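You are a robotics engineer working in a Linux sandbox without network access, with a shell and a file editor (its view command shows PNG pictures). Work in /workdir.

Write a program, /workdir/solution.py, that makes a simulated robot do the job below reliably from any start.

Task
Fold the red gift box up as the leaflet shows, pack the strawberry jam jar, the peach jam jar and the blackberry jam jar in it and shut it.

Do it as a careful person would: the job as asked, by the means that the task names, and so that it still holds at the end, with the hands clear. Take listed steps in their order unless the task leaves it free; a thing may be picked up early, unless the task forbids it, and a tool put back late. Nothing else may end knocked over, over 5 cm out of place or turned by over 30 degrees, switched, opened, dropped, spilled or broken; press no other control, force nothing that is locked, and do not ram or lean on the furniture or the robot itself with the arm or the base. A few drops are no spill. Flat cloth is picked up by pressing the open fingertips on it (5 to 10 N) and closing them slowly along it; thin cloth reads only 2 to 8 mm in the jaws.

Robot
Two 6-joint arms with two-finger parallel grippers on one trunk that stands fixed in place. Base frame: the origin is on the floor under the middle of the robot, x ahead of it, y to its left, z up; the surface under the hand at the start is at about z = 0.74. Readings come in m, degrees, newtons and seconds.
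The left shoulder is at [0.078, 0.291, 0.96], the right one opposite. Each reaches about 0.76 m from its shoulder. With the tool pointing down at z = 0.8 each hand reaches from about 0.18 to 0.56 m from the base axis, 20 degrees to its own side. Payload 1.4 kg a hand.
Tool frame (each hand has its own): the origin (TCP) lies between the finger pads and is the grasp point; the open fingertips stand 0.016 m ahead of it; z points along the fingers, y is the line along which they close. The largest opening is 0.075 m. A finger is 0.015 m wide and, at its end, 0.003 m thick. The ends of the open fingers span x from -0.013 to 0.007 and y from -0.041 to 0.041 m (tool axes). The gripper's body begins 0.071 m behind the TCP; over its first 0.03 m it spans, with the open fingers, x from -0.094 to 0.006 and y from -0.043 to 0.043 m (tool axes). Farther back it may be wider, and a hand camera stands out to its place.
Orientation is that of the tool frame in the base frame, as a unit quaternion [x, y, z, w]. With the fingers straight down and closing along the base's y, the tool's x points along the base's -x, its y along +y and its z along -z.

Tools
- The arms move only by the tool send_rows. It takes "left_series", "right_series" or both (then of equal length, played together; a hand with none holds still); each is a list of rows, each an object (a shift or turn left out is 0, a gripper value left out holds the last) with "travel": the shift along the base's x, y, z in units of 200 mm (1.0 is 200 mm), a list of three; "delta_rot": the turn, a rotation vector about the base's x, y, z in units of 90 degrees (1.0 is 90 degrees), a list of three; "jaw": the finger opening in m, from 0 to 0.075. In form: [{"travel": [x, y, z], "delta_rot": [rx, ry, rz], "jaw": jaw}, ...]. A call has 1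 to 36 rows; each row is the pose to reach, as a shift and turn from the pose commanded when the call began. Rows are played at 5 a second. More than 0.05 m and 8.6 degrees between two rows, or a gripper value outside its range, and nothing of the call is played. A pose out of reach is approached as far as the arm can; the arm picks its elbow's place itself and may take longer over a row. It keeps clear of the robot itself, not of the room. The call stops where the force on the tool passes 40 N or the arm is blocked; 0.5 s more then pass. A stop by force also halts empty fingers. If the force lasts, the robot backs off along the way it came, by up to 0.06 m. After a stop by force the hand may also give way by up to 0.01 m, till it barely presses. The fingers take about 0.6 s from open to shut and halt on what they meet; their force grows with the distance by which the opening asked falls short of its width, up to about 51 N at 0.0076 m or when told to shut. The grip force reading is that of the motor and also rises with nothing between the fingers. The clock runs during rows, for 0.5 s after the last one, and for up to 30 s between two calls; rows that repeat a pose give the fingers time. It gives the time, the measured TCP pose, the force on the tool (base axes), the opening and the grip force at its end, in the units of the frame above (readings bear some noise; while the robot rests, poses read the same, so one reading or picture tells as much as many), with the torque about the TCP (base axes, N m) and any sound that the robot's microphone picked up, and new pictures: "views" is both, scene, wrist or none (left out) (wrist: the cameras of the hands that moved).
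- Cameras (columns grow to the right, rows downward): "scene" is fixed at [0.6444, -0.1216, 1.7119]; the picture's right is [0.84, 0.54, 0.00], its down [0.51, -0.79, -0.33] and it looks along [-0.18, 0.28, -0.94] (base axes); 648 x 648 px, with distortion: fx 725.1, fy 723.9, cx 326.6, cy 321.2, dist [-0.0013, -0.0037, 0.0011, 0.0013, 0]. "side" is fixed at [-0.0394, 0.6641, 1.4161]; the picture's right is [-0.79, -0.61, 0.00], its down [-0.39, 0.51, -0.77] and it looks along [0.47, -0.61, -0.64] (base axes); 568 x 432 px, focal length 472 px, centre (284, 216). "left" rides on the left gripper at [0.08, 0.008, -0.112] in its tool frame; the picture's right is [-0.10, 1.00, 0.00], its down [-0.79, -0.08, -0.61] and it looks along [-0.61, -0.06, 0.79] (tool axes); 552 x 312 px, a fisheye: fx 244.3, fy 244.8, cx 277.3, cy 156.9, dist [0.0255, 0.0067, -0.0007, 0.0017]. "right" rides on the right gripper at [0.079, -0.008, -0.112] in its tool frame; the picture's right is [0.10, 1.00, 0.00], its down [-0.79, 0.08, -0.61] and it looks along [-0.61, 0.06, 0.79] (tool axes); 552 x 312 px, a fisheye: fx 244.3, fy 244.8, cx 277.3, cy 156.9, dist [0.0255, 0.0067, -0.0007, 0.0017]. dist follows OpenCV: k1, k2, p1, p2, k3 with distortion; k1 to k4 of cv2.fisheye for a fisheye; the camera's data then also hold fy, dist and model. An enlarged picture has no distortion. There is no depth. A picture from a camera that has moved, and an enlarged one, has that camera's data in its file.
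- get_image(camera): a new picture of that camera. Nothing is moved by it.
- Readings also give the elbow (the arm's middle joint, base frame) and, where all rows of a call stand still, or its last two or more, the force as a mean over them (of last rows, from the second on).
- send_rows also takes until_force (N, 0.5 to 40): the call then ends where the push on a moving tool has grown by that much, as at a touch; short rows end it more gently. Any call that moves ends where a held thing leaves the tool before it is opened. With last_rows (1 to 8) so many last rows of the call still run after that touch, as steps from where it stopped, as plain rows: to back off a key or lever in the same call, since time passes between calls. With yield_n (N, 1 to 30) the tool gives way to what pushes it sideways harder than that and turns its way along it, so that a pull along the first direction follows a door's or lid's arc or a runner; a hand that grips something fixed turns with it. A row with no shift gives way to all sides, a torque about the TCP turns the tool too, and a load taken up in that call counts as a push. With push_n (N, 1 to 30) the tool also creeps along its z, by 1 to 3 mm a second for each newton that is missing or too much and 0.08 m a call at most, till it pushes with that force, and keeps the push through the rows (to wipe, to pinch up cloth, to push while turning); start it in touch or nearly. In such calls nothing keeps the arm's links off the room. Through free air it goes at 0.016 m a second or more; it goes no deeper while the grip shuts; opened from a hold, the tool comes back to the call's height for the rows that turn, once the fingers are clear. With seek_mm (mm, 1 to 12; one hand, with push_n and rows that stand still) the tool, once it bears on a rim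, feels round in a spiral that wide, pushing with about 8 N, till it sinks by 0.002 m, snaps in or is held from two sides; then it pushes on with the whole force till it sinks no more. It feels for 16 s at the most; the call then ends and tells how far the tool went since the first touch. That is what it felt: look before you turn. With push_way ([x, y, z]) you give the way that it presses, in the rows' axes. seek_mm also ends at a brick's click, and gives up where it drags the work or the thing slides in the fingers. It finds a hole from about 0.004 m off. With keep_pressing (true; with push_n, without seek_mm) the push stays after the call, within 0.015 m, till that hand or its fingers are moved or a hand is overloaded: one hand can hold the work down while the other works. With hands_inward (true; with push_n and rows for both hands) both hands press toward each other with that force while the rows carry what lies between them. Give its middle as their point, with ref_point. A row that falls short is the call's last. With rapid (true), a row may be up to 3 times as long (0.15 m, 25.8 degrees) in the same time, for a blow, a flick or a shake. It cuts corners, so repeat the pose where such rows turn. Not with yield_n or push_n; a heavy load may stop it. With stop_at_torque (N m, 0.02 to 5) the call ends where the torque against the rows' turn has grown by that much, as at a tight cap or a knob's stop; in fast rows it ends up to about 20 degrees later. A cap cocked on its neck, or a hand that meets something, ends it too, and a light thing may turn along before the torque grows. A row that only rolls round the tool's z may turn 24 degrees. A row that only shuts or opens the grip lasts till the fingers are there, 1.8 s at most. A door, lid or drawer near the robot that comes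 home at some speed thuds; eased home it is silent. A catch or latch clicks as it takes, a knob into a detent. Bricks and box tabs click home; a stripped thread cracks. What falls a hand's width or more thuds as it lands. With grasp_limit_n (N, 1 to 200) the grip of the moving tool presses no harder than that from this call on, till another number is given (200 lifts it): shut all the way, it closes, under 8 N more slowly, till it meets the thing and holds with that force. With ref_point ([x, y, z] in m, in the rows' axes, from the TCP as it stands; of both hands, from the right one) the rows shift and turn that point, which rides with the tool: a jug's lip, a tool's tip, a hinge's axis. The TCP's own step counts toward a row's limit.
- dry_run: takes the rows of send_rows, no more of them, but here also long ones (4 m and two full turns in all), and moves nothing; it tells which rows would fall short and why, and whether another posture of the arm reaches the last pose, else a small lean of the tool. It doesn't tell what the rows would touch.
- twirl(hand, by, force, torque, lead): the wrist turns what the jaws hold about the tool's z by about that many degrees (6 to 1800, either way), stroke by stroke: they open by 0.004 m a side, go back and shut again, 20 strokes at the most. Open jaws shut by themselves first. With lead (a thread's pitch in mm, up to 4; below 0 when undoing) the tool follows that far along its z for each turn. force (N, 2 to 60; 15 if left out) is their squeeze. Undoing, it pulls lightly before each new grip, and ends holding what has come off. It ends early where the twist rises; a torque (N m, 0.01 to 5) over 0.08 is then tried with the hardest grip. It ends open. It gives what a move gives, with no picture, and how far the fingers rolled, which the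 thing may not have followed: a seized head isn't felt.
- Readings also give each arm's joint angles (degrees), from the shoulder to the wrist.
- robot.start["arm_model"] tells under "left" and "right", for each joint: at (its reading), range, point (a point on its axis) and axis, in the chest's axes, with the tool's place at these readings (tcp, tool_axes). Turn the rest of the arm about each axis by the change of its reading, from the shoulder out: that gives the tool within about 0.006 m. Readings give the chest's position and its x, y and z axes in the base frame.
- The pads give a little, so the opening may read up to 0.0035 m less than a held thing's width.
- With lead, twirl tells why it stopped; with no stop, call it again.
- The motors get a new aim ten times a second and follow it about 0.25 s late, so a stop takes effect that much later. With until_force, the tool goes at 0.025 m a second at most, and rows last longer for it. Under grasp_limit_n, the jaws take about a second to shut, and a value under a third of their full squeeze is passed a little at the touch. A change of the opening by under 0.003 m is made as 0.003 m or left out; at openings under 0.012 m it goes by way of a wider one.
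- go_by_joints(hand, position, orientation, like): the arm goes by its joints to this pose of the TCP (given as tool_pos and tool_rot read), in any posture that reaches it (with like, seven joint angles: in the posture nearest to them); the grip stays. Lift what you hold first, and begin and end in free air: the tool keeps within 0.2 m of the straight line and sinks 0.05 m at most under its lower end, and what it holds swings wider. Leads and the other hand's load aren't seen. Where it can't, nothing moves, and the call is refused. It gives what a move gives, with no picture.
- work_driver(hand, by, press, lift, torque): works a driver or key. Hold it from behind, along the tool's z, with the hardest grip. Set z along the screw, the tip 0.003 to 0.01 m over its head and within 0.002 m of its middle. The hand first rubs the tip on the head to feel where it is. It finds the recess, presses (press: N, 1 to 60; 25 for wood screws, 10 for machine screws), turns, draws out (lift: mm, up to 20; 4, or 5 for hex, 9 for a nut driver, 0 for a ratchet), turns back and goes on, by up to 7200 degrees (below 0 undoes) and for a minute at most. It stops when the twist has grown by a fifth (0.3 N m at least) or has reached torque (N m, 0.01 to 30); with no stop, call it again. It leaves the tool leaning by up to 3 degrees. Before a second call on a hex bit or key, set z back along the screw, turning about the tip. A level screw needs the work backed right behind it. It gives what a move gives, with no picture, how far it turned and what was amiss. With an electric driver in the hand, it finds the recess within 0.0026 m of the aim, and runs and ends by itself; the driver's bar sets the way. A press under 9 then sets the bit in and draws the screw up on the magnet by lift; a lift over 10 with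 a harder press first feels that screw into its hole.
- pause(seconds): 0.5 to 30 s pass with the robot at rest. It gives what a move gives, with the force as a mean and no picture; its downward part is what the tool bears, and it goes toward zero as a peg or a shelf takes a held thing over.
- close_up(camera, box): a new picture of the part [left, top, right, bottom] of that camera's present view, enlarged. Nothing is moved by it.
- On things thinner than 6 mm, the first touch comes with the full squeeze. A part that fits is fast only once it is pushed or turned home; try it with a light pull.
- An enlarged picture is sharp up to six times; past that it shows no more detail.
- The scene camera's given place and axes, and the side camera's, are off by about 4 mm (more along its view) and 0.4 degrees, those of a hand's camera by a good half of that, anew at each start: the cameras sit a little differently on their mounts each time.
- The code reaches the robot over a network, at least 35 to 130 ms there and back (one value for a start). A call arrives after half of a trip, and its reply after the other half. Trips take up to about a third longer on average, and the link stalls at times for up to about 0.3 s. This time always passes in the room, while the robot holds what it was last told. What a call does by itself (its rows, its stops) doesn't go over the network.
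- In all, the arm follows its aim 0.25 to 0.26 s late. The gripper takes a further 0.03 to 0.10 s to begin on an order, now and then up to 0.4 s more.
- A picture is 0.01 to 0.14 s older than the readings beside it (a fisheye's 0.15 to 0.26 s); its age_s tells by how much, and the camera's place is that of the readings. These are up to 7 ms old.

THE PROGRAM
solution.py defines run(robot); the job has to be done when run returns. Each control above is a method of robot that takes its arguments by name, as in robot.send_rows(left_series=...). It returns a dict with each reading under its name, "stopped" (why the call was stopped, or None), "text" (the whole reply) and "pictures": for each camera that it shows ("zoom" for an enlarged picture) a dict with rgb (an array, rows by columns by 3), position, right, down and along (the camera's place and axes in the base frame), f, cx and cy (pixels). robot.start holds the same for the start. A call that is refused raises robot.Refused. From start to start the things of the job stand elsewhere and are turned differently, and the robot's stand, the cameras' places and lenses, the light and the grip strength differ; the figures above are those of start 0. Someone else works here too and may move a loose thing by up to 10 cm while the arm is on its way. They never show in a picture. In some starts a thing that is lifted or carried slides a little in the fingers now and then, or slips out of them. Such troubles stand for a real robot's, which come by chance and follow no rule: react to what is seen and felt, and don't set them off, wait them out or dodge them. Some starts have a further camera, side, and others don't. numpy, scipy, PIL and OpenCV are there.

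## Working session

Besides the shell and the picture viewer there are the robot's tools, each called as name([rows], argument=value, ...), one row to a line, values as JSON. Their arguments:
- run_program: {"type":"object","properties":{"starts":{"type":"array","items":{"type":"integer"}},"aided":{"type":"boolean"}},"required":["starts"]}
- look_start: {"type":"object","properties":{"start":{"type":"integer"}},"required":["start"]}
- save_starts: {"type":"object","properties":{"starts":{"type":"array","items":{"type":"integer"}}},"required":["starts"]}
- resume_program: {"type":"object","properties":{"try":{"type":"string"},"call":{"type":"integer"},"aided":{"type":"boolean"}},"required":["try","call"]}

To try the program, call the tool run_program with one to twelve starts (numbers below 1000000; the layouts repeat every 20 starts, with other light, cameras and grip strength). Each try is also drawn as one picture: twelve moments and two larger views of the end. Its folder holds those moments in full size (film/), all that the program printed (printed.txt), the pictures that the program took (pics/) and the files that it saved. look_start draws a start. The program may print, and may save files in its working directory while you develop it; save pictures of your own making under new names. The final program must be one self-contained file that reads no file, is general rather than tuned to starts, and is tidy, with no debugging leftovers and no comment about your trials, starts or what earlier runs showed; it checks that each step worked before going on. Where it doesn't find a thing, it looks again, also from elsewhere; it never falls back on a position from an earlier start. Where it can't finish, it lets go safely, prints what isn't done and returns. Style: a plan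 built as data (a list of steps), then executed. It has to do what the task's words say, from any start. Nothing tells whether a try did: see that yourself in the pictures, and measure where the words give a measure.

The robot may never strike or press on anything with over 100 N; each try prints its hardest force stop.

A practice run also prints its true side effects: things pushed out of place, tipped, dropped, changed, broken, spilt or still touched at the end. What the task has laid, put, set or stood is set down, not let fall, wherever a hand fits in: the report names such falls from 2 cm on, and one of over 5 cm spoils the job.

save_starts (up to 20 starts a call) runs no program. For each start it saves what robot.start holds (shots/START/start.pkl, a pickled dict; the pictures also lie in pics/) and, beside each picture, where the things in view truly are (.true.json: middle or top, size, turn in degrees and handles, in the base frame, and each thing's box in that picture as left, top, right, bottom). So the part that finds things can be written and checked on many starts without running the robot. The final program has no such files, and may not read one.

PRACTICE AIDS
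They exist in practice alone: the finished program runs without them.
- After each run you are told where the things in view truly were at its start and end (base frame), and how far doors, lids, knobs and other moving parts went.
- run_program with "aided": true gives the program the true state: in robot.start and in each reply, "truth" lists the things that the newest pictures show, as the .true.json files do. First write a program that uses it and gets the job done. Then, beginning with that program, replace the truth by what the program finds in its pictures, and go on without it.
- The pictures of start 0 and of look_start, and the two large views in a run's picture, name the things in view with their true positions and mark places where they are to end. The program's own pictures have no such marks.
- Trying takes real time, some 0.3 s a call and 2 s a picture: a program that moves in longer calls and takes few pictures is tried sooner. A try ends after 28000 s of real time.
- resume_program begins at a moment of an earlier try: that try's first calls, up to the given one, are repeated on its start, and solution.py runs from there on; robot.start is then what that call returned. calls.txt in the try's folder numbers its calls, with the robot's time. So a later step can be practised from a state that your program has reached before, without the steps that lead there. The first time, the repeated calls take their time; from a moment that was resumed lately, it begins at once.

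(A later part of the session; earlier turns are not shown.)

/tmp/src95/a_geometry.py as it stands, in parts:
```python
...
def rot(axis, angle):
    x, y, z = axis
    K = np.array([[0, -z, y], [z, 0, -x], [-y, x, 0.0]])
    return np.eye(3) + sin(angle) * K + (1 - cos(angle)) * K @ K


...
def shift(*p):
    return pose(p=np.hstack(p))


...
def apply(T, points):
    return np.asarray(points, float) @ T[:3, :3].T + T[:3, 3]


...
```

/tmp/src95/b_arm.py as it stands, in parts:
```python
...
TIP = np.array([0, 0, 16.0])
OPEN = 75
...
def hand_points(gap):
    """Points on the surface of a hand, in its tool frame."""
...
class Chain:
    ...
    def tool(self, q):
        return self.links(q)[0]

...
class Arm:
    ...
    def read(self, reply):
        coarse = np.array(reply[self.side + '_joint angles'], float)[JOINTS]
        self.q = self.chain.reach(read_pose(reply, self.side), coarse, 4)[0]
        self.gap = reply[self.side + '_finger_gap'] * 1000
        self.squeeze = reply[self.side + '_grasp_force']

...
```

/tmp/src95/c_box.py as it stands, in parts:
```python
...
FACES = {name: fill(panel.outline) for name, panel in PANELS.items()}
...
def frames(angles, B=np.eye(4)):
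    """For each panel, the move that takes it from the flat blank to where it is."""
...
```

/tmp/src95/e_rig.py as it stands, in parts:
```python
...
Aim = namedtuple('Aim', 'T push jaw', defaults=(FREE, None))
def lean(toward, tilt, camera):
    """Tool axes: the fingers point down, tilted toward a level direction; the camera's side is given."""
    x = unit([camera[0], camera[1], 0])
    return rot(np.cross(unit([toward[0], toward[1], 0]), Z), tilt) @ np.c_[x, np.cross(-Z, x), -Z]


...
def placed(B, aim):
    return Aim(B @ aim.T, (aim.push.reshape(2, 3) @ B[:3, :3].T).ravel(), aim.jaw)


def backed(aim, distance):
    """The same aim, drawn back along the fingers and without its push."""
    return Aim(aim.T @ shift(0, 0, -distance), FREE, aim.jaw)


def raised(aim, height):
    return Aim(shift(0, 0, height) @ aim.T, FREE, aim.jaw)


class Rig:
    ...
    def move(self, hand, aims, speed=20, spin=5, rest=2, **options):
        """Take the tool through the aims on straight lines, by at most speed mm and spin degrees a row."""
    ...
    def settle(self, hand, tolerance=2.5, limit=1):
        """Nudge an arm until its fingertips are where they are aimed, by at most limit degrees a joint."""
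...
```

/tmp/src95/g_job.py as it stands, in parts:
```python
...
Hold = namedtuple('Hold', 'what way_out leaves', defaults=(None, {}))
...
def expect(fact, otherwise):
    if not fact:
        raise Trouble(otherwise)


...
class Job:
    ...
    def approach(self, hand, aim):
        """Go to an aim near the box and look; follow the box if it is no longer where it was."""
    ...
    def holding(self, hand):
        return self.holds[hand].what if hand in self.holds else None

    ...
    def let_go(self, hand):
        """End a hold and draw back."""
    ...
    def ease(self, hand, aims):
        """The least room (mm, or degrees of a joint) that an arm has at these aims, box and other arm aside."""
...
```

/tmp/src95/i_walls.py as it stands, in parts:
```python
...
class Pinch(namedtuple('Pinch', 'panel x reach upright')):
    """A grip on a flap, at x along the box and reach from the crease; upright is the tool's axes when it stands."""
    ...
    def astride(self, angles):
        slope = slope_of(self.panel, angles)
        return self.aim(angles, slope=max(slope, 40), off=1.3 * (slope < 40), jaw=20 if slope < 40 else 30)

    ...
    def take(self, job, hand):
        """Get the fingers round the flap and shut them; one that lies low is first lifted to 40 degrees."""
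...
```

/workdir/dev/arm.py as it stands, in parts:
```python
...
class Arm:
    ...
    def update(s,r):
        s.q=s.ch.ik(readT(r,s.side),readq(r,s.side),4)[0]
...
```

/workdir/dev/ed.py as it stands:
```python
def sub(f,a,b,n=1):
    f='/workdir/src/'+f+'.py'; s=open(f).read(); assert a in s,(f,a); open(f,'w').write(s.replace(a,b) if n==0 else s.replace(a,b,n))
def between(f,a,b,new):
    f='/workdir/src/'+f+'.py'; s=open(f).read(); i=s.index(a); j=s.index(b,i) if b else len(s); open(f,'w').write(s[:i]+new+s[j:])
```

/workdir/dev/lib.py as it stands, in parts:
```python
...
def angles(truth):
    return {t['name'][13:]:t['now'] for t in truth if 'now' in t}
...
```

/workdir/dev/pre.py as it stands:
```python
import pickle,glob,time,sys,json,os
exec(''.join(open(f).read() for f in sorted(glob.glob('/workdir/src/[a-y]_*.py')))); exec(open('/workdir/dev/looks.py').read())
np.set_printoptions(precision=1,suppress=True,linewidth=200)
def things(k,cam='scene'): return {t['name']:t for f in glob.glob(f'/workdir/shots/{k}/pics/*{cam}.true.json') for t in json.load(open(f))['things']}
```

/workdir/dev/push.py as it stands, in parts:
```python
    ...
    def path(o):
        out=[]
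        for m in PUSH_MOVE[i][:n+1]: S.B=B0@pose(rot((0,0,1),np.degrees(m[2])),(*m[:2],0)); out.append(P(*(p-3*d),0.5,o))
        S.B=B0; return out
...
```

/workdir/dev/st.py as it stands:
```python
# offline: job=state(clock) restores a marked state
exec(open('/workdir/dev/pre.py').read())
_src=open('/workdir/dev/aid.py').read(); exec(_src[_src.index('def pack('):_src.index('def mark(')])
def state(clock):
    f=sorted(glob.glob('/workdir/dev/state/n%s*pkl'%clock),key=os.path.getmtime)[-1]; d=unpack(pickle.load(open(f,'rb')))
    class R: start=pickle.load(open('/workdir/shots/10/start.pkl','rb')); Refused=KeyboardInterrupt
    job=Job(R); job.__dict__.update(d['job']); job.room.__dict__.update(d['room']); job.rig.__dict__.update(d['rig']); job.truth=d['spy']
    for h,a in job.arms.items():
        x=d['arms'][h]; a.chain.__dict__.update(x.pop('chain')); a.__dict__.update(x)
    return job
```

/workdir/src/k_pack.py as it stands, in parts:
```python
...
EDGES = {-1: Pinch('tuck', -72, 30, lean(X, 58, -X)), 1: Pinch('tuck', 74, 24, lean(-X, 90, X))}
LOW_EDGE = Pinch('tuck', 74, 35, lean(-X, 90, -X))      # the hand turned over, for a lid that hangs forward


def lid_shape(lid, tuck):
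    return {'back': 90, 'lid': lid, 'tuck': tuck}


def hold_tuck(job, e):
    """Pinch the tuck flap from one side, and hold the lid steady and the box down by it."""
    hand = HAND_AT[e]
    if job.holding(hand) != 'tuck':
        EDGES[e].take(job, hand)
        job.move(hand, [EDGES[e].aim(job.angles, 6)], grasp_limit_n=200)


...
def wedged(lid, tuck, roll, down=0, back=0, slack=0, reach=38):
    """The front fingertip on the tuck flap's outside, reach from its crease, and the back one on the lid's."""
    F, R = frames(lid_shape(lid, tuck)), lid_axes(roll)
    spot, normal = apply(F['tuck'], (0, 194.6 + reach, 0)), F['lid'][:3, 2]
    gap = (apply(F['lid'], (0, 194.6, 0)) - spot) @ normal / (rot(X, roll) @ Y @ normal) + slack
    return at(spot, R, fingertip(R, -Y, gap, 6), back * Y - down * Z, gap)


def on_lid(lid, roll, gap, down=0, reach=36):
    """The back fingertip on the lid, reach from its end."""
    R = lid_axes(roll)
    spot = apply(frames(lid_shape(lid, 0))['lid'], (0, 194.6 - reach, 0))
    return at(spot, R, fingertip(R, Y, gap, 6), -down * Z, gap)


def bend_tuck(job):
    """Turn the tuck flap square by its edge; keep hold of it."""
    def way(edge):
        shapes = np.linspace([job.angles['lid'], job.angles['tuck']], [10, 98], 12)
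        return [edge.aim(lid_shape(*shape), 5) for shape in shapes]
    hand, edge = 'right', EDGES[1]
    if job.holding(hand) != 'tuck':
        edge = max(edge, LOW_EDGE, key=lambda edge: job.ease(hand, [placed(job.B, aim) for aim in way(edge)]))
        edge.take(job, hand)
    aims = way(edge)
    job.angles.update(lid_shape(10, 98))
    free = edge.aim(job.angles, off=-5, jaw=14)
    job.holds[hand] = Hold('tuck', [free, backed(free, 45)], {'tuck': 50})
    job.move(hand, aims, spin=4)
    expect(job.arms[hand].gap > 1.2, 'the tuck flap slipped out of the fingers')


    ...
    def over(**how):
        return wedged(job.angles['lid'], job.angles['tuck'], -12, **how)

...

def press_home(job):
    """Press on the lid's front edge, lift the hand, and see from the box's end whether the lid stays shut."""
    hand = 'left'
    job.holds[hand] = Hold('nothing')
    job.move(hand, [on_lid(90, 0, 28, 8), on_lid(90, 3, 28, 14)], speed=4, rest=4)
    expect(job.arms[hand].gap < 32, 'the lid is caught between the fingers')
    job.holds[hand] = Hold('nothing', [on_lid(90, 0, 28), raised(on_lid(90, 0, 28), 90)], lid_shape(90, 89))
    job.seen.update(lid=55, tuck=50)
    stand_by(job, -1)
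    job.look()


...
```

```bash
cd /workdir; cat > /tmp/t6.py <<'E'
exec(open('/workdir/dev/st.py').read())
job=state('998.7_')
for hand,e in (('right',1),('left',-1)):
  for cam in (1,-1):
    for tilt in (75,90,105,120,135):
      for end in ([40,98],):
        edge=Pinch('tuck',72*e,32,lean(-e*X,tilt,cam*e*X))
        shapes=[lid_shape(*s) for s in np.linspace([job.angles['lid'],job.angles['tuck']],end,3)]; out=[]
        for name,aim,ang in [('over',edge.over(job.angles),job.angles),('astride',edge.astride(job.angles),job.angles)]+[('way',edge.aim(s,1),{**job.angles,**s}) for s in shapes]+[('out',backed(edge.aim(shapes[-1],jaw=14),45),{**job.angles,**shapes[-1]})]:
            P=apply(aim.T,hand_points(round(aim.jaw)))
            F=frames(ang); d={n:cdist(P,apply(T,FACES[n])).min() for n,T in F.items() if n!='tuck'}; k=min(d,key=d.get)
            out.append('%3d %s%d z%d'%(job.ease(hand,[placed(job.B,aim)]),k[:4],d[k],P[:,2].min()))
        print(hand,cam,tilt,' | '.join(o.ljust(15) for o in out))
E
python3 /tmp/t6.py
```

```text
right 1 75 -34 lid36 z35   | -27 wing15 z19  | -26 lid22 z9    | -29 wing16 z-7  | -31 oute4 z-16  | -39 wing22 z-20
right 1 90 -13 lid30 z46   | -12 wing14 z26  | -11 wing23 z15  |  -9 wing15 z3   | -21 wing6 z-2   | -21 wing23 z2  
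right 1 105 -48 lid24 z57   | -25 wing12 z33  | -23 wing19 z22  | -48 wing13 z14  | -58 wing5 z13   | -36 wing20 z26 
right 1 120 -15 lid17 z70   |  -4 wing9 z42   |  -2 wing14 z30  | -11 wing10 z28  | -14 wing4 z31   |   0 wing15 z53 
right 1 135 -99 lid10 z83   | -99 wing4 z51   | -99 wing10 z39  |  -9 wing5 z43   |   1 wing4 z52   |  -1 wing9 z80  
right -1 75 -17 lid36 z56   | -12 wing2 z40   | -11 lid8 z37    | -16 wing7 z18   | -20 wing3 z-3   | -29 wing22 z-11
right -1 90   6 lid30 z70   |   6 wing0 z50   |   7 lid2 z45    |   9 lid2 z33    |   0 lid2 z17    |   0 wing23 z17 
right -1 105   5 lid24 z86   |   9 wing0 z62   |   8 lid1 z50    |  12 lid1 z52    |  15 lid1 z43    |  12 wing20 z52 
right -1 120 -99 lid17 z97   | -99 wing0 z69   | -99 lid3 z55    |   1 lid1 z71    |  22 lid0 z72    |  10 wing15 z89 
right -1 135 -99 lid10 z105  | -99 lid1 z73    | -99 lid2 z60    | -99 wing2 z78   | -99 lid2 z91    | -99 wing9 z110 
left 1 75 -20 lid36 z35   | -85 wing15 z19  | -83 lid22 z9    | -91 wing16 z-7  | -87 oute3 z-16  | -49 wing21 z-20
left 1 90  -3 lid30 z46   |   1 wing14 z26  |   0 wing23 z15  |  -1 wing14 z3   |  -4 wing6 z-2   |  -7 wing22 z2  
left 1 105  -8 lid24 z57   |   1 wing12 z33  |   0 wing19 z22  |   7 wing13 z14  |  15 wing5 z13   |   3 wing19 z26 
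left 1 120 -15 lid17 z70   |  -4 wing8 z42   |  -6 wing14 z30  |   3 wing9 z28   |  14 wing4 z31   |   2 wing15 z53 
left 1 135 -23 lid10 z83   | -11 wing3 z51   | -13 wing10 z39  |  -2 wing4 z43   |   9 wing4 z52   |   0 wing9 z80  
left -1 75 -46 lid36 z56   | -71 wing2 z40   | -68 lid8 z37    | -83 wing7 z18   | -91 wing3 z-3   | -61 wing21 z-11
left -1 90 -22 lid30 z70   | -18 wing1 z50   | -18 lid2 z45    | -20 lid2 z33    | -22 lid2 z17    | -24 wing22 z17 
left -1 105 -23 lid24 z86   | -13 wing1 z62   | -14 lid1 z50    |  -5 lid1 z52    |   5 lid1 z43    |  -8 wing19 z52 
left -1 120 -29 lid17 z97   | -17 wing2 z69   | -19 wing2 z55   |  -7 lid1 z71    |   6 lid0 z72    |  -6 wing15 z89 
left -1 135 -38 lid10 z105  | -24 wing0 z73   | -26 lid2 z60    | -12 wing2 z78   |   2 wing1 z91   |  -8 wing9 z110 
```

```bash
cd /workdir; python3 - <<'E'
import sys; sys.path.insert(0,'dev')
from ed import *
sub('k_pack',"""LOW_EDGE = Pinch('tuck', 74, 35, lean(-X, 90, -X))      # the hand turned over, for a lid that hangs forward
""","""# How the lid is taken: the pinch on its flap, the share of the usual push that its spring bears, and the first shapes
# of the wedge, each as lid, tuck flap and roll of the hand.  After a miss the lid hangs forward and is slack.
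LidStart = namedtuple('LidStart', 'edge firmness shapes')
UPRIGHT_LID = LidStart(EDGES[1], 1, [(10, 98, -12), (16, 110, -10), (24, 121, -4), (32, 129, 3)])
HANGING_LID = LidStart(Pinch('tuck', 75, 37, lean(-X, 100, -X)), 0.3, [(43, 98, 2), (43, 110, 8), (43, 121, 12), (43, 129, 15)])
""")
between('k_pack','def bend_tuck(job):','def press_home(job):','''def bend_tuck(job, start):
    """Turn the tuck flap square by its edge; keep hold of it."""
    hand, end = 'right', start.shapes[0][:2]
    if job.holding(hand) != 'tuck':
        start.edge.take(job, hand)
    shapes = np.linspace([job.angles['lid'], job.angles['tuck']], end, 12)
    job.angles.update(lid_shape(*end))
    free = start.edge.aim(job.angles, off=-5, jaw=14)
    job.holds[hand] = Hold('tuck', [free, backed(free, 45)], {'tuck': 50})
    job.move(hand, [start.edge.aim(lid_shape(*shape), 5 * start.firmness) for shape in shapes], spin=4)
    expect(job.arms[hand].gap > 1.2, 'the tuck flap slipped out of the fingers')


def shut_lid(job):
    """Take lid and tuck flap as a wedge, swing them down until the flap is behind the front wall, and press home."""
    def over(down=0, slack=0):
        return wedged(job.angles['lid'], job.angles['tuck'], start.shapes[0][2], down * start.firmness, slack=slack)

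    def stroke(aims, firmness, back=0):
        """Gives how far to the front of its aim the card's spring leaves the hand."""
        job.move(hand, [Aim(shift(0, back, 0) @ T, firmness * push, jaw) for T, push, jaw in aims], speed=4, spin=3)
        miss = apply(job.tool(hand), TIP) - apply(aims[-1].T, TIP)
        expect(norm(miss) < 18, 'something is in the way of the lid')
        return -miss[1]
    hand, start = 'left', HANGING_LID if job.angles['lid'] > 30 and not job.holds else UPRIGHT_LID
    bend_tuck(job, start)
    job.approach(hand, raised(backed(over(slack=22), 20), 25))
    job.holds[hand] = Hold('nothing')
    job.move(hand, [raised(over(slack=22), 8)], speed=10)
    job.rig.settle(hand)
    job.move(hand, [over(2, slack=22), over(5)], speed=5)
    job.let_go('right')
    job.angles.update(lid_shape(start.shapes[2][0], 70))
    pushed_off = stroke([wedged(*shape, 6.8, 0.3) for shape in start.shapes[1:]], start.firmness)
    stroke([wedged(44, 129, 15, 5.5, 1), wedged(55, 129, 27, 5, 1.2), wedged(62, 122, 26, 5, 1.2, reach=36),
            on_lid(70, 20, 40, 5, reach=40)], start.firmness, np.clip(pushed_off - 2, -3, 8))
    stroke([on_lid(75, 8, 53, 6), on_lid(79, 0, 56, 7)], start.firmness)
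    stroke([on_lid(89, -8, 56, 10), on_lid(89, -18, 56, 8)], 1)
    job.move(hand, [on_lid(89, -18, 28, 8)], speed=4, rest=0)
    press_home(job)


''')
sub('k_pack',"""    gap = (apply(F['lid'], (0, 194.6, 0)) - spot) @ normal / (rot(X, roll) @ Y @ normal) + slack
""","""    gap = min((apply(F['lid'], (0, 194.6, 0)) - spot) @ normal / (rot(X, roll) @ Y @ normal) + slack, OPEN)
""")
E
grep -n "def press_home" src/k_pack.py; cat > /tmp/t6.py <<'E'
exec(open('/workdir/dev/st.py').read())
job=state('998.7_'); s=HANGING_LID
R=apply(s.edge.aim(lid_shape(43,98)).T,hand_points(2))
for sh in s.shapes:
    a=wedged(*sh,1,slack=22*(sh[1]<100)); print(sh,round(a.jaw),job.ease('left',[placed(job.B,a)]).round(),cdist(R,apply(a.T,hand_points(round(a.jaw)))).min().round(),apply(a.T,TIP).round())
E
python3 /tmp/t6.py; sh dev/from.sh
```

```text
233:def press_home(job):
(43, 98, 2) 74 56.0 48.0 [  5.  -3. 101.]
(43, 110, 8) 46 51.0 47.0 [  5. -11.  99.]
(43, 121, 12) 41 47.0 47.0 [ 5. -8. 97.]
(43, 129, 15) 36 45.0 47.0 [ 5. -5. 96.]
```

resume_program(try="095_start221", call=512, aided=true)

```text
start 221: the program ran to its end; ended at 1262 s after 150 calls; force stops 0; side effects: none; picture: runs/097_start221/film.png
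truly, at the start (base frame, m): red gift box middle [0.367, 0.307, 0.741], turned -71.0 degrees; strawberry jam jar middle [0.284, -0.089, 0.761], turned -83.0 degrees; red gift box inside top [0.371, 0.308, 0.743], turned -71.0 degrees; peach jam jar middle [0.358, -0.079, 0.761], turned -83.0 degrees; blackberry jam jar middle [0.432, -0.069, 0.761], turned -83.0 degrees; red gift box front wall middle [0.296, 0.282, 0.741], turned to 0.0 degrees (shut 90.0, open 0.0); red gift box right front ear middle [0.333, 0.181, 0.741], turned to -0.0 degrees (shut 90.0, open 0.0); red gift box right outer wall middle [0.407, 0.194, 0.741], turned to -0.0 degrees (shut 90.0, open 0.0); red gift box right wall top middle [0.418, 0.163, 0.741], turned to -0.0 degrees (shut 90.0, open 0.0); red gift box back wall middle [0.438, 0.332, 0.741], turned to -0.0 degrees (shut 90.0, open 0.0); red gift box right back ear middle [0.473, 0.23, 0.741], turned to 0.0 degrees (shut 90.0, open 0.0); red gift box right inner wall middle [0.428, 0.134, 0.741], turned to -0.0 degrees (shut 90.0, open 0.0); red gift box left front ear middle [0.261, 0.383, 0.741], turned to -0.0 degrees (shut 90.0, open 0.0); red gift box left outer wall middle [0.327, 0.42, 0.741], turned to -0.0 degrees (shut 90.0, open 0.0); red gift box left back ear middle [0.401, 0.433, 0.741], turned to 0.0 degrees (shut 90.0, open 0.0); red gift box lid middle [0.508, 0.357, 0.741], turned to -0.0 degrees (shut 90.0, open 0.0)
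truly, at the end (base frame, m): red gift box middle [0.625, 0.1, 0.741], turned -81.0 degrees; strawberry jam jar middle [0.632, 0.045, 0.76], turned -46.0 degrees; red gift box inside top [0.629, 0.101, 0.743], turned -81.0 degrees; peach jam jar middle [0.623, 0.1, 0.76], turned -29.0 degrees; blackberry jam jar middle [0.616, 0.158, 0.76], turned -60.0 degrees
truly, parts that move: red gift box front wall turns from 90 (shut) to 0 (open) degrees: 0 at the start, 0 to 91.3 on the way, 90.3 at the end; red gift box right front ear turns from 90 (shut) to 0 (open) degrees: -0 at the start, -0 to 89.4 on the way, 89.4 at the end; red gift box right outer wall turns from 90 (shut) to 0 (open) degrees: -0 at the start, -0 to 89.6 on the way, 89.6 at the end; red gift box right wall top turns from 90 (shut) to 0 (open) degrees: -0 at the start, -0 to 83.1 on the way, 83.1 at the end; red gift box back wall turns from 90 (shut) to 0 (open) degrees: -0 at the start, -0 to 91.3 on the way, 89.4 at the end; red gift box right back ear turns from 90 (shut) to 0 (open) degrees: 0 at the start, 0 to 89.4 on the way, 89.4 at the end; red gift box right inner wall turns from 90 (shut) to 0 (open) degrees: -0 at the start, -0 to 96.5 on the way, 96.2 at the end; red gift box left front ear turns from 90 (shut) to 0 (open) degrees: -0 at the start, -0 to 89.4 on the way, 89.4 at the end
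Could not move the box to where the hands can work on it: the left fingers shut to 0.2 mm.
Could not move the box to where the hands can work on it: the left fingers shut to 0.0 mm.
Could not move the box to where the hands can work on it: the left fingers shut to 0.0 mm.
Could not move the box to where the hands can work on it: the left fingers shut to 0.0 mm.
Could not move the box to where the hands can work on it: the left fingers shut to 0.0 mm.
Not done: tuck the lid in.
```

```bash
cd /workdir; head -30 runs/097_start221/log.txt | cut -c1-220
```

```text
## 8 tuck the lid in [404. 159. -80.]
513 1006s approach/travel r(104,-60,123) e(-0,-1,-0) g30.0
516 1009s bend_tuck/take r(92,-61,101) e(-1,0,0) g30.0
517 1011s bend_tuck/take r(58,-67,99) e(-0,-1,0) g30.0
518 1013s take/pinch r(57,-63,99) e(-1,1,0) g2.3 S30 lid=51 tuck=60
519 1017s shut_lid/bend_tuck r(57,-51,86) e(-0,-7,-8) g2.3 S31 tuck=88 box 1,3,2,1,0 straw(49,2,38)t0 peach(2,4,38)t0 black(-51,3,38)t0
520 1021s approach/travel l(-7,-5,142) e(2,0,-1) g74.1 box 1,3,2,1,0
   LOOK 522 [ 0.4 -1.1 -1. ] 0.95 wingL:91-8 calls 2
523 1024s action/shut_lid l(7,-11,105) e(2,1,2) g74.1
524 1025s shut_lid/settle l(5,-13,103) e(-0,-2,-1) g74.1
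525 1027s action/shut_lid l(5,-20,94) e(-0,1,-1) g58.2 box -0,3,0,1,0 black(-51,2,38)t0
526 1029s shut_lid/let_go r(102,-44,104) e(-1,2,-0) g14.1 lid=53 tuck=83 box 0,5,1,0,0 peach(2,3,38)t0
527 1031s shut_lid/stroke l(2,-29,88) e(-2,-11,-8) g36.5 lid=65 tuck=87 box 1,13,-1,0,0 peach(2,2,38)t0 black(-51,1,38)t0
528 1034s shut_lid/stroke l(4,-36,75) e(-1,0,1) g39.9 lid=74 tuck=76 box 1,24,-1,0,0 peach(2,2,38)t0 black(-50,2,38)t0
529 1037s shut_lid/stroke l(5,-50,76) e(-0,8,1) g56.3 lid=78 tuck=74 box 1,24,-1,0,0
530 1040s shut_lid/stroke l(5,-50,77) e(0,7,3) g56.1 lid=86 tuck=53 box 1,24,-1,0,0
531 1042s action/shut_lid l(3,-37,73) e(-0,-0,4) g27.9 box 2,17,-1,0,0 peach(2,3,38)t0 black(-51,3,38)t0
532 1045s shut_lid/press_home l(4,-38,67) e(0,0,3) g28.1 tuck=45 box 2,17,-1,0,0
533 1048s stand_by/let_go l(4,-36,155) e(0,3,0) g28.1 lid=52 tuck=60 box 2,17,-1,0,0
534 1052s stand_by/travel l(-216,-11,152) e(-0,-0,1) g28.1 box 2,17,-1,0,0
UNFINISHED {'front': 91, 'tuck': 59, 'back': 91, 'lid': 52, 'innerR': 97, 'innerL': 96, 'back earR': 90, 'front earR': 90, 'outerR': 91, 'topR': 86, 'back earL': 90, 'front earL': 90, 'outerL': 90, 'topL': 84, 'wingR': 9
MARK  537 1054.2
## 8 tuck the lid in [421. 160. -80.]
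538 1057s approach/travel r(105,-58,122) e(-0,1,1) g30.0 box 0,2,0,0,0 straw(50,1,38)t0
541 1059s bend_tuck/take r(93,-62,98) e(0,-1,-3) g30.0
542 1060s take/settle r(92,-59,101) e(-1,1,1) g30.0
543 1062s bend_tuck/take r(57,-67,101) e(-1,-1,3) g30.0
544 1065s take/pinch r(58,-62,101) e(-2,1,3) g2.3 S29 lid=49 tuck=62 straw(50,2,38)t0
545 1068s shut_lid/bend_tuck r(57,-49,87) e(-1,-6,-8) g2.3 S30 tuck=90 box 1,2,1,1,0 straw(49,3,38)t0 peach(2,4,38)t0 black(-51,4,38)t0
546 1072s approach/travel l(-9,-6,144) e(-1,-1,1) g74.3 box 0,3,1,1,0
```

```bash
cd /workdir; cp src/k_pack.py /tmp/k_pack_hanging.py
python3 - <<'E'
import sys,re; sys.path.insert(0,'dev')
from ed import *
s=open('src/k_pack.py').read()
a=s.index('# How the lid is taken'); b=s.index('\n\n\ndef lid_shape')
s=s[:a].rstrip('\n')+s[b:]; open('src/k_pack.py','w').write(s)
between('k_pack','def bend_tuck(job, start):','def press_home(job):','''def bend_tuck(job):
    """Turn the tuck flap square by its edge; keep hold of it."""
    hand, edge, end = 'right', EDGES[1], np.array([10, 98])
    expect(job.angles['lid'] < 40, 'the lid hangs too far forward to be taken')
    hold_tuck(job, 1)
    start = np.array([job.angles['lid'], job.angles['tuck']])
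    job.angles.update(lid_shape(*end))
    free = edge.aim(job.angles, off=-5, jaw=14)
    job.holds[hand] = Hold('tuck', [free, backed(free, 45)], {'tuck': 50})
    job.move(hand, [edge.aim(lid_shape(*shape), 5) for shape in np.linspace(start, end, 12)], spin=4)
    expect(job.arms[hand].gap > 1.2, 'the tuck flap slipped out of the fingers')


def shut_lid(job):
    """Take lid and tuck flap as a wedge, swing them down until the flap is behind the front wall, and press home."""
    def over(**how):
        return wedged(job.angles['lid'], job.angles['tuck'], -12, **how)

    def stroke(*aims, back=0):
        """Gives how far to the front of its aim the card's spring leaves the hand."""
        job.move(hand, [placed(shift(0, back, 0), aim) for aim in aims], speed=4, spin=3)
        miss = apply(job.tool(hand), TIP) - apply(aims[-1].T, TIP)
        expect(norm(miss) < 18, 'something is in the way of the lid')
        return -miss[1]
    hand = 'left'
    bend_tuck(job)
    job.approach(hand, raised(backed(over(slack=22), 20), 25))
    job.holds[hand] = Hold('nothing')
    job.move(hand, [raised(over(slack=22), 8)], speed=10)
    job.rig.settle(hand)
    job.move(hand, [over(slack=22, down=2), over(down=5)], speed=5)
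    job.let_go('right')
    job.angles.update(lid_shape(25, 70))
    pushed_off = stroke(wedged(16, 110, -10, 6.5), wedged(24, 121, -4, 7), wedged(32, 129, 3, 7, 0.5))
    stroke(wedged(44, 129, 15, 5.5, 1), wedged(55, 129, 27, 5, 1.2), wedged(62, 122, 26, 5, 1.2, reach=36),
           on_lid(70, 20, 40, 5, reach=40), back=np.clip(pushed_off - 2, -3, 8))
    stroke(on_lid(75, 8, 53, 6), on_lid(79, 0, 56, 7))
    stroke(on_lid(89, -8, 56, 10), on_lid(89, -18, 56, 8))
    job.move(hand, [on_lid(89, -18, 28, 8)], speed=4, rest=0)
    press_home(job)


''')
E
diff /tmp/src95/k_pack.py src/k_pack.py; cat src/f_room.py src/h_survey.py
```

```text
175c175
<     gap = (apply(F['lid'], (0, 194.6, 0)) - spot) @ normal / (rot(X, roll) @ Y @ normal) + slack
---
>     gap = min((apply(F['lid'], (0, 194.6, 0)) - spot) @ normal / (rot(X, roll) @ Y @ normal) + slack, OPEN)
188a189
>     expect(job.angles['lid'] < 40, 'the lid hangs too far forward to be taken')
201a203,209
> 
>     def stroke(*aims, back=0):
>         """Gives how far to the front of its aim the card's spring leaves the hand."""
>         job.move(hand, [placed(shift(0, back, 0), aim) for aim in aims], speed=4, spin=3)
>         miss = apply(job.tool(hand), TIP) - apply(aims[-1].T, TIP)
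>         expect(norm(miss) < 18, 'something is in the way of the lid')
>         return -miss[1]
211,216c219,223
<     for aims in ([wedged(16, 110, -10, 6.5), wedged(24, 121, -4, 7), wedged(32, 129, 3, 7, 0.5)],
<                  [wedged(44, 129, 15, 5.5, 1), wedged(55, 129, 27, 5, 1.2), wedged(62, 122, 26, 5, 1.2, reach=36)],
<                  [on_lid(70, 12, 50, 5), on_lid(78, 0, 56, 7)],
<                  [on_lid(89, -8, 56, 10), on_lid(89, -18, 56, 8)]):
<         job.move(hand, aims, speed=4, spin=3)
<         expect(norm(apply(job.tool(hand), TIP) - apply(aims[-1].T, TIP)) < 18, 'something is in the way of the lid')
---
>     pushed_off = stroke(wedged(16, 110, -10, 6.5), wedged(24, 121, -4, 7), wedged(32, 129, 3, 7, 0.5))
>     stroke(wedged(44, 129, 15, 5.5, 1), wedged(55, 129, 27, 5, 1.2), wedged(62, 122, 26, 5, 1.2, reach=36),
>            on_lid(70, 20, 40, 5, reach=40), back=np.clip(pushed_off - 2, -3, 8))
>     stroke(on_lid(75, 8, 53, 6), on_lid(79, 0, 56, 7))
>     stroke(on_lid(89, -8, 56, 10), on_lid(89, -18, 56, 8))
# ---------------------------------------------------------------- the room

class Room:
    """The table's front edge, the loose jars, and how far each spot is from something low or tall."""
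    CELL = 5
    XS, YS = np.arange(100, 860, CELL), np.arange(-700, 800, CELL)
    LOW, TALL = TABLE + 14, TABLE + 230

    def __init__(self):
        self.edge, self.jars = 0.0, {}
        self.taken = self.low = np.zeros((len(self.XS), len(self.YS)), bool)
        self.measure()

    def survey(self, sights):
        """Map what shows in some view and is bare table in none; the tray is what lies under the jars.

        Each sight is a view and its pixels that tell nothing.
        """
        bare = seen = np.zeros(self.taken.shape, bool)
        for view, hidden in sights:
            buff, (warm, yellow) = is_buff(view.rgb) & ~hidden, hues(view.rgb)
            warm, yellow, green = (c / np.median(c[buff]) for c in (warm + 1, yellow, view.rgb[..., 1]))
            plain = buff & (abs(warm - 1) < 0.085) & (yellow > 0.62) & (green > 0.5)
            bare, seen = (old | (view.from_above(image, self.XS, self.YS, TABLE) > 0.5)
                          for old, image in ((bare, plain), (seen, ~hidden)))
        ahead = abs(self.YS - 50) < 400
        share = bare[:, ahead].sum(1) / (seen[:, ahead].sum(1) + 5)
        self.edge = self.XS[np.argmax(share > 0.6)]
        over_table = (self.XS[:, None] > self.edge + 10) & (bare.sum(0) > 2)
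        taken = cv2.morphologyEx((seen & ~bare & over_table).astype('u1'), cv2.MORPH_CLOSE, np.ones((5, 5)))
        cells = np.stack(np.meshgrid(self.XS, self.YS, indexing='ij'), -1)
        from_jars = np.min([norm(cells - jar[:2], axis=2) for jar in self.jars.values()], axis=0)
        self.taken = (cv2.morphologyEx(taken, cv2.MORPH_OPEN, np.ones((4, 4))) > 0) | (from_jars < 52)
        self.low = from_jars < 115
        self.measure()

    def measure(self):
        self.spaces = [np.minimum(cv2.distanceTransform((~(self.taken & kind)).astype('u1'), cv2.DIST_L2, 5), 99)
                       * self.CELL for kind in (self.low, ~self.low)]

    def clearance(self, points):
        """Each point's distance from the things on the table."""
        i, j = (np.clip(np.round((points[..., k] - axis[0]) / self.CELL), 0, len(axis) - 1).astype(int)
                for k, axis in enumerate((self.XS, self.YS)))
        things = [(space[i, j], top) for space, top in zip(self.spaces, (self.LOW, self.TALL))]
        things += [(norm(points[..., :2] - top[:2], axis=-1) - JAR_WIDTH / 2, top[2]) for top in self.jars.values()]
        return np.min([np.hypot(np.maximum(beside, 0), np.maximum(points[..., 2] - top, 0))
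                       for beside, top in things], axis=0)


class Space:
    """What one arm has to keep clear of."""

    def __init__(self, job, hand):
        self.job, self.arm, other = job, job.arms[hand], job.arms[OTHER[hand]]
        box = np.zeros((1, 3)) if job.B is None else surface(job.angles, job.B)
        self.obstacles = list(zip(map(cKDTree, (*other.body(other.q, other.gap), box)), (18, 18 + LINK_RADIUS, CARD / 2)))

    def from_other_arm(self, q, gap):
        return min(tree.query(points)[0].min() - radius - thickness
                   for points, radius in zip(self.arm.body(q, gap), (0, LINK_RADIUS))
                   for tree, thickness in self.obstacles[:2])

    def clearance(self, q, gap):
        hand, links = self.arm.body(q, gap)
        found = [hand[:, 2].min() - TABLE, self.arm.chain.from_trunk(q, gap) + 8]
        for points, radius in ((hand, 0), (links, LINK_RADIUS)):
            found.append(self.job.room.clearance(points).min() - radius)
            for tree, thickness in self.obstacles:
                near = tree.query(points, distance_upper_bound=radius + thickness + 30)[0].min()
                found.append(near - radius - thickness)
        return min(found)

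    def route(self, start, goal, gap):
        """Postures that lead from start to goal, with straight joint moves between them."""
        chain, stops = self.arm.chain, [start, goal]
        for q in (start, goal):
            T = chain.tool(q)
            level = (T[:3, 3] - chain.points[0]) * [1, 1, 0]
            upright = pose(lean(X, 0, -level), T[:3, 3])
            home, inward = np.array([330, chain.points[0, 1] * 1.25, 1000]) - T[:3, 3], 0.3 * Z - unit(level)
            for back, move, straighten in ((45, 0 * Z, 0), (0, 50 * Z, 0), (50, 60 * Z, 0), (110, 20 * Z, 0),
                                           (0, 130 * Z, 0.3), (40, 170 * Z, 0.6), (0, home, 0), (0, home, 1),
                                           (0, 80 * inward, 0), (0, 150 * inward, 0.5)):
                stops.append(chain.posture(shift(move) @ blend(T, upright, straighten) @ shift(0, 0, -back)))
        for t, up in product((0.3, 0.7), (0, 70)):
            stops.append(chain.posture(shift(0, 0, up) @ blend(chain.tool(start), chain.tool(goal), t)))
        stops = np.array(stops[:2] + [q for q in stops[2:] if chain.margin(q) > 3])
        at_ends = np.array([self.clearance(q, gap) for q in (start, goal)]) - 2
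        weight = np.array([8, 8, 6, 4, 4, 1.5])     # about how many mm the hand goes for a degree of each joint

        def is_free(a, b, slack):
            way = np.linspace(a, b, int(norm((b - a) * weight) / 18) + 2)
            needed = np.minimum(14, (at_ends + 0.12 * cdist(way * weight, stops[:2] * weight)).min(1)) - slack
            return all(self.clearance(way[k], gap) > needed[k] for k in np.argsort(np.arange(len(way)) % 4))
        for slack in (0, 4, 9, 13):
            costs, free = cdist(stops, stops, 'chebyshev') + 10, set()
            while (before := dijkstra(costs, indices=0, return_predecessors=True)[1])[1] >= 0:
                path = [1]
                while path[0]:
                    path.insert(0, before[path[0]])
                for leg in zip(path, path[1:]):
                    if leg not in free and not is_free(*stops[list(leg)], slack):
                        costs[leg] = np.inf
                        break
                    free.add(leg)
                else:
                    return stops[path[1:]]
        raise Cramped(f'no free way for the {self.arm.side} arm')


# ---------------------------------------------------------------- getting ready

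def survey(job):
    """Clear the view, find the blank and the jars, and map the table."""
    first = job.view('scene')
    sights = [(first, job.arms_in(first))]
    job.rig.swing({hand: [arm.chain.posture(parking(hand).T)] for hand, arm in job.arms.items()}, OPEN)
    job.B, job.scene_fix = None, np.eye(4)
    job.look()
    zoom = job.close_up(surface(FLAT, job.B))
    T, agreeing = locate_camera(zoom, job.B, (12, 6, 3, 3), [4, 4, 8, 0.4, 0.4, 0.4])
    expect(agreeing > 80, 'the blank does not have the shape in the leaflet')
    job.scene_fix = T @ inv(zoom.T)
    for name in LID_HUES:
        job.look_for_jar(name)
    view = job.view('scene')
    sights.append((view, job.arms_in(view)))
    blank = widened(view.draw(frames(FLAT, job.B)) != 0, 3)
    job.room.survey([(view, widened(arms, 24) | blank) for view, arms in sights])


def viewpoints(job, hand, count):
    """Postures, as unlike each other as may be, from which a hand's camera sees most of the blank."""
    arm, space, lens = job.arms[hand], Space(job, hand), View(job.robot.start['pictures'][hand])
    card = surface(FLAT, job.B)[::20]
    middle = (card.mean(0) + [380, 230 if hand == 'left' else 50, TABLE]) / 2
    found = []
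    for u in np.random.default_rng(0).uniform(-1, 1, (300, 6)):
        aim = at(middle + u[:3] * [90, 90, 22] + 98 * Z, lean(heading(180 * u[3]), 55 * abs(u[4]),
                                                            heading(180 + 100 * u[5])), jaw=OPEN)
        pixels = lens.project(card, aim.T @ arm.mount) / lens.size
        in_sight = (abs(pixels - [0.5, 0.33]) < [0.43, 0.31]).all(1).mean() > 0.5
        if in_sight and job.ease(hand, [aim]) > 12 and space.clearance(arm.posture(aim.T), OPEN) > 28:
            found.append(arm.posture(aim.T))
    expect(len(found) >= count, f'the {hand} camera cannot be brought over the blank')
    scaled = np.array(found) * [2, 2, 2, 1, 1, 0.6]
    chosen = [norm(scaled - scaled.mean(0), axis=1).argmin()]
    while len(chosen) < count:
        chosen.append(cdist(scaled, scaled[chosen]).min(1).argmax())
    tour = [arm.q]
    while chosen:
        chosen.sort(key=lambda k: abs(found[k] - tour[-1]).max())
        tour.append(found[chosen.pop(0)])
    return tour[1:]


def calibrate(job, hand):
    """Learn where an arm truly is, from how its camera sees the blank."""
    arm, sightings, B = job.arms[hand], [], job.B
    for q in viewpoints(job, hand, 8):
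        job.rig.swing({hand: Space(job, hand).route(arm.row.q, q, OPEN)}, rest=3)
        view = job.view(hand)
        for reaches in ((30, 20, 12, 6, 3, 3), (3, 2)):
            view.T, agreeing = locate_camera(view, B, reaches, [10, 10, 10, 3.5, 3.5, 3.5])
        if agreeing > 50:
            sightings.append((arm.q, arm.row.way, view.T))
    job.park(hand)
    job.look()
    expect(apart(B, job.B)[0] < 2 and apart(B, job.B)[1] < 1, 'the blank was moved meanwhile')
    expect(len(sightings) >= 5, f'the {hand} camera hardly saw the blank')

    def misses(errors):
        cameras = [(arm.camera(q, way, errors=errors), T) for q, way, T in sightings]
        return np.hstack([np.r_[C[:3, 3] - T[:3, 3], 2 * turn_of(C[:3, :3] @ T[:3, :3].T)] for C, T in cameras])
    rough = solve_robustly(misses, ERROR_MEAN, 20.0, ERROR_SPREAD * 20, ERROR_MEAN, rounds=2)[0]
    errors, miss, _ = solve_robustly(misses, rough, 0.7, ERROR_SPREAD, ERROR_MEAN)
    expect(np.median(abs(miss)) < 0.9, f'the pictures of the {hand} camera disagree')
    arm.errors = errors


# ---------------------------------------------------------------- turning the blank

def turned(v, angle):
    c, s = cos(angle), sin(angle)
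    return np.stack([v[..., 0] * c - v[..., 1] * s, v[..., 0] * s + v[..., 1] * c], -1)


def slide(spot, way, step=15, count=12):
    """The places (x, y, yaw) that the blank goes through while it is pushed square on at a spot of its edge."""
    middle, gyration = np.array([0, 45]), 135
    lever = spot - middle
    spin = (lever[0] * way[1] - lever[1] * way[0]) / gyration ** 2
    scale = step / norm(way + spin * turned(lever, 90))
    yaws = np.degrees(spin * scale * np.arange(count + 1))
    steps = turned((way - spin * turned(middle, 90)) * scale, (yaws[1:] + yaws[:-1]) / 2)
    return np.c_[np.vstack([(0, 0), steps.cumsum(0)]), yaws]


PUSH_SPOTS, PUSH_WAYS = np.array([((e * x, y), (e * u, v)) for e in END for x, y, u, v in (
    (185, -42.1, 0, 1), (185, 42.1, 0, -1), (211, 22, -1, 0), (211, -22, -1, 0), (129.4, -66, -1, 0),
    (129.4, 66, -1, 0), (74.6, 207, -1, 0), (100, 180.1, -0.33, -0.94), (30, 245.2, 0, -1), (10, 245.2, 0, -1),
    (28, -104.2, 0, 1), (55, -104.2, 0, 1), (82, -104.2, 0, 1))]).swapaxes(0, 1)
SLIDES = np.array([slide(*push) for push in zip(PUSH_SPOTS, PUSH_WAYS)])
HULL = polyline([*(corners := cv2.convexHull(surface(FLAT)[:, :2].astype('f4'))[:, 0]), corners[0]], 40)


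def at_edge(push, step, side, off, height):
    """The shut fingertips off a spot of the edge, after so many steps of the push."""
    way, (x, y, yaw) = np.r_[PUSH_WAYS[push], 0], SLIDES[push, step]
    aim = at(np.r_[PUSH_SPOTS[push], height] - off * way, lean(way, 0, side * np.cross(way, Z)), jaw=0)
    return placed(pose(rot(Z, yaw), (x, y, 0)), aim)


def plan_push(job, goal):
    """The first of a few pushes that bring the blank nearest to the goal: (hand, spot, steps, camera side), or None."""
    def cost(places):
        return norm((places - goal) * [1, 0.7, 2.6], axis=-1)

    def on_map(places, points):
        flat = places[..., None, :2] + turned(points, places[..., None, 2])
        return np.concatenate([flat, np.full((*flat.shape[:-1], 1), TABLE)], -1)

    def room(places):
        return np.minimum(job.room.clearance(on_map(places, HULL)).min(-1) - 12, places[..., 0] - job.room.edge - 50)

    @lru_cache(maxsize=None)
    def ease(place, hand, push, side, step):
        return job.ease(hand, [placed(on_table(*place), at_edge(push, step, side, 12, height))
                               for height in ((1,) if step else (1, 50))])

    def pushers(place, push, steps, needed):
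        return ((hand, push, steps, side) for hand, side in product(HANDS, (-1, 1))
                if all(ease(tuple(place), hand, push, side, step) > needed for step in range(0, steps + 4, 4)))
    now = place_of(job.B)
    states, firsts, best, floor = now[None], [None], (cost(now), None), min(0, room(now)) - 2
    for level in range(5):
        start = states[:, None, None]
        places = np.concatenate([start[..., :2] + turned(SLIDES[..., :2], start[..., 2]),
                                 start[..., 2:] + SLIDES[..., 2:]], -1)
        finger = on_map(places, (PUSH_SPOTS - 15 * PUSH_WAYS)[:, None, None])[..., 0, :]
        fine = (room(places) > floor) & ((finger[..., 0] > job.room.edge + 5) | (finger[..., 0] <= finger[..., :1, 0]))
        costs = np.where(np.logical_and.accumulate(fine, -1) & (np.arange(13) > 0), cost(places), np.inf)
        kept = {}
        for k, push, steps in zip(*np.unravel_index(np.argsort(costs, None)[:2000], costs.shape)):
            place = places[k, push, steps]
            cell = tuple((place / [25, 25, 8]).round())
            if costs[k, push, steps] < np.inf and len(kept) < 40 and cell not in kept:
                if how := next(pushers(states[k], push, steps, 10 if level else 4), None):
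                    kept[cell] = place, firsts[k] or how
        if not kept or best[0] < 8 * (level + 1):
            break
        states, firsts = np.array([place for place, _ in kept.values()]), [first for _, first in kept.values()]
        best = min(best, (cost(states[0]) + 8 * (level + 1), firsts[0]), key=lambda option: option[0])
    return best[1]


def push_blank(job, goal):
    """Push the flat blank by its edges until it lies about at a place."""
    height = 0.0
    for _ in range(14):
        plan = plan_push(job, goal)
        if plan is None:
            break
        hand, push, steps, side = plan
        before, job.working = job.B, hand
        job.park(OTHER[hand])
        job.travel(hand, placed(job.B, at_edge(push, 0, side, 12, 40)))
        job.look()
        if apart(before, job.B)[0] > 12:
            continue
        job.move(hand, [at_edge(push, 0, side, 12, 9)])
        job.rig.settle(hand, 4)
        job.move(hand, [at_edge(push, 0, side, 12, height - 0.5)], speed=3, rest=1)
        job.move(hand, [at_edge(push, step, side, 3, height) for step in range(steps + 1)], speed=8, rest=3)
        job.move(hand, [at_edge(push, steps, side, 8, 3), at_edge(push, steps, side, 8, 35)], rest=0)
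        x, y, yaw = SLIDES[push, steps]
        before, job.B = job.B, job.B @ pose(rot(Z, yaw), (x, y, 0))
        job.look()
        if apart(before, job.B)[0] < 0.3 * np.hypot(x, y):
            height = max(height - 0.7, -2)
```

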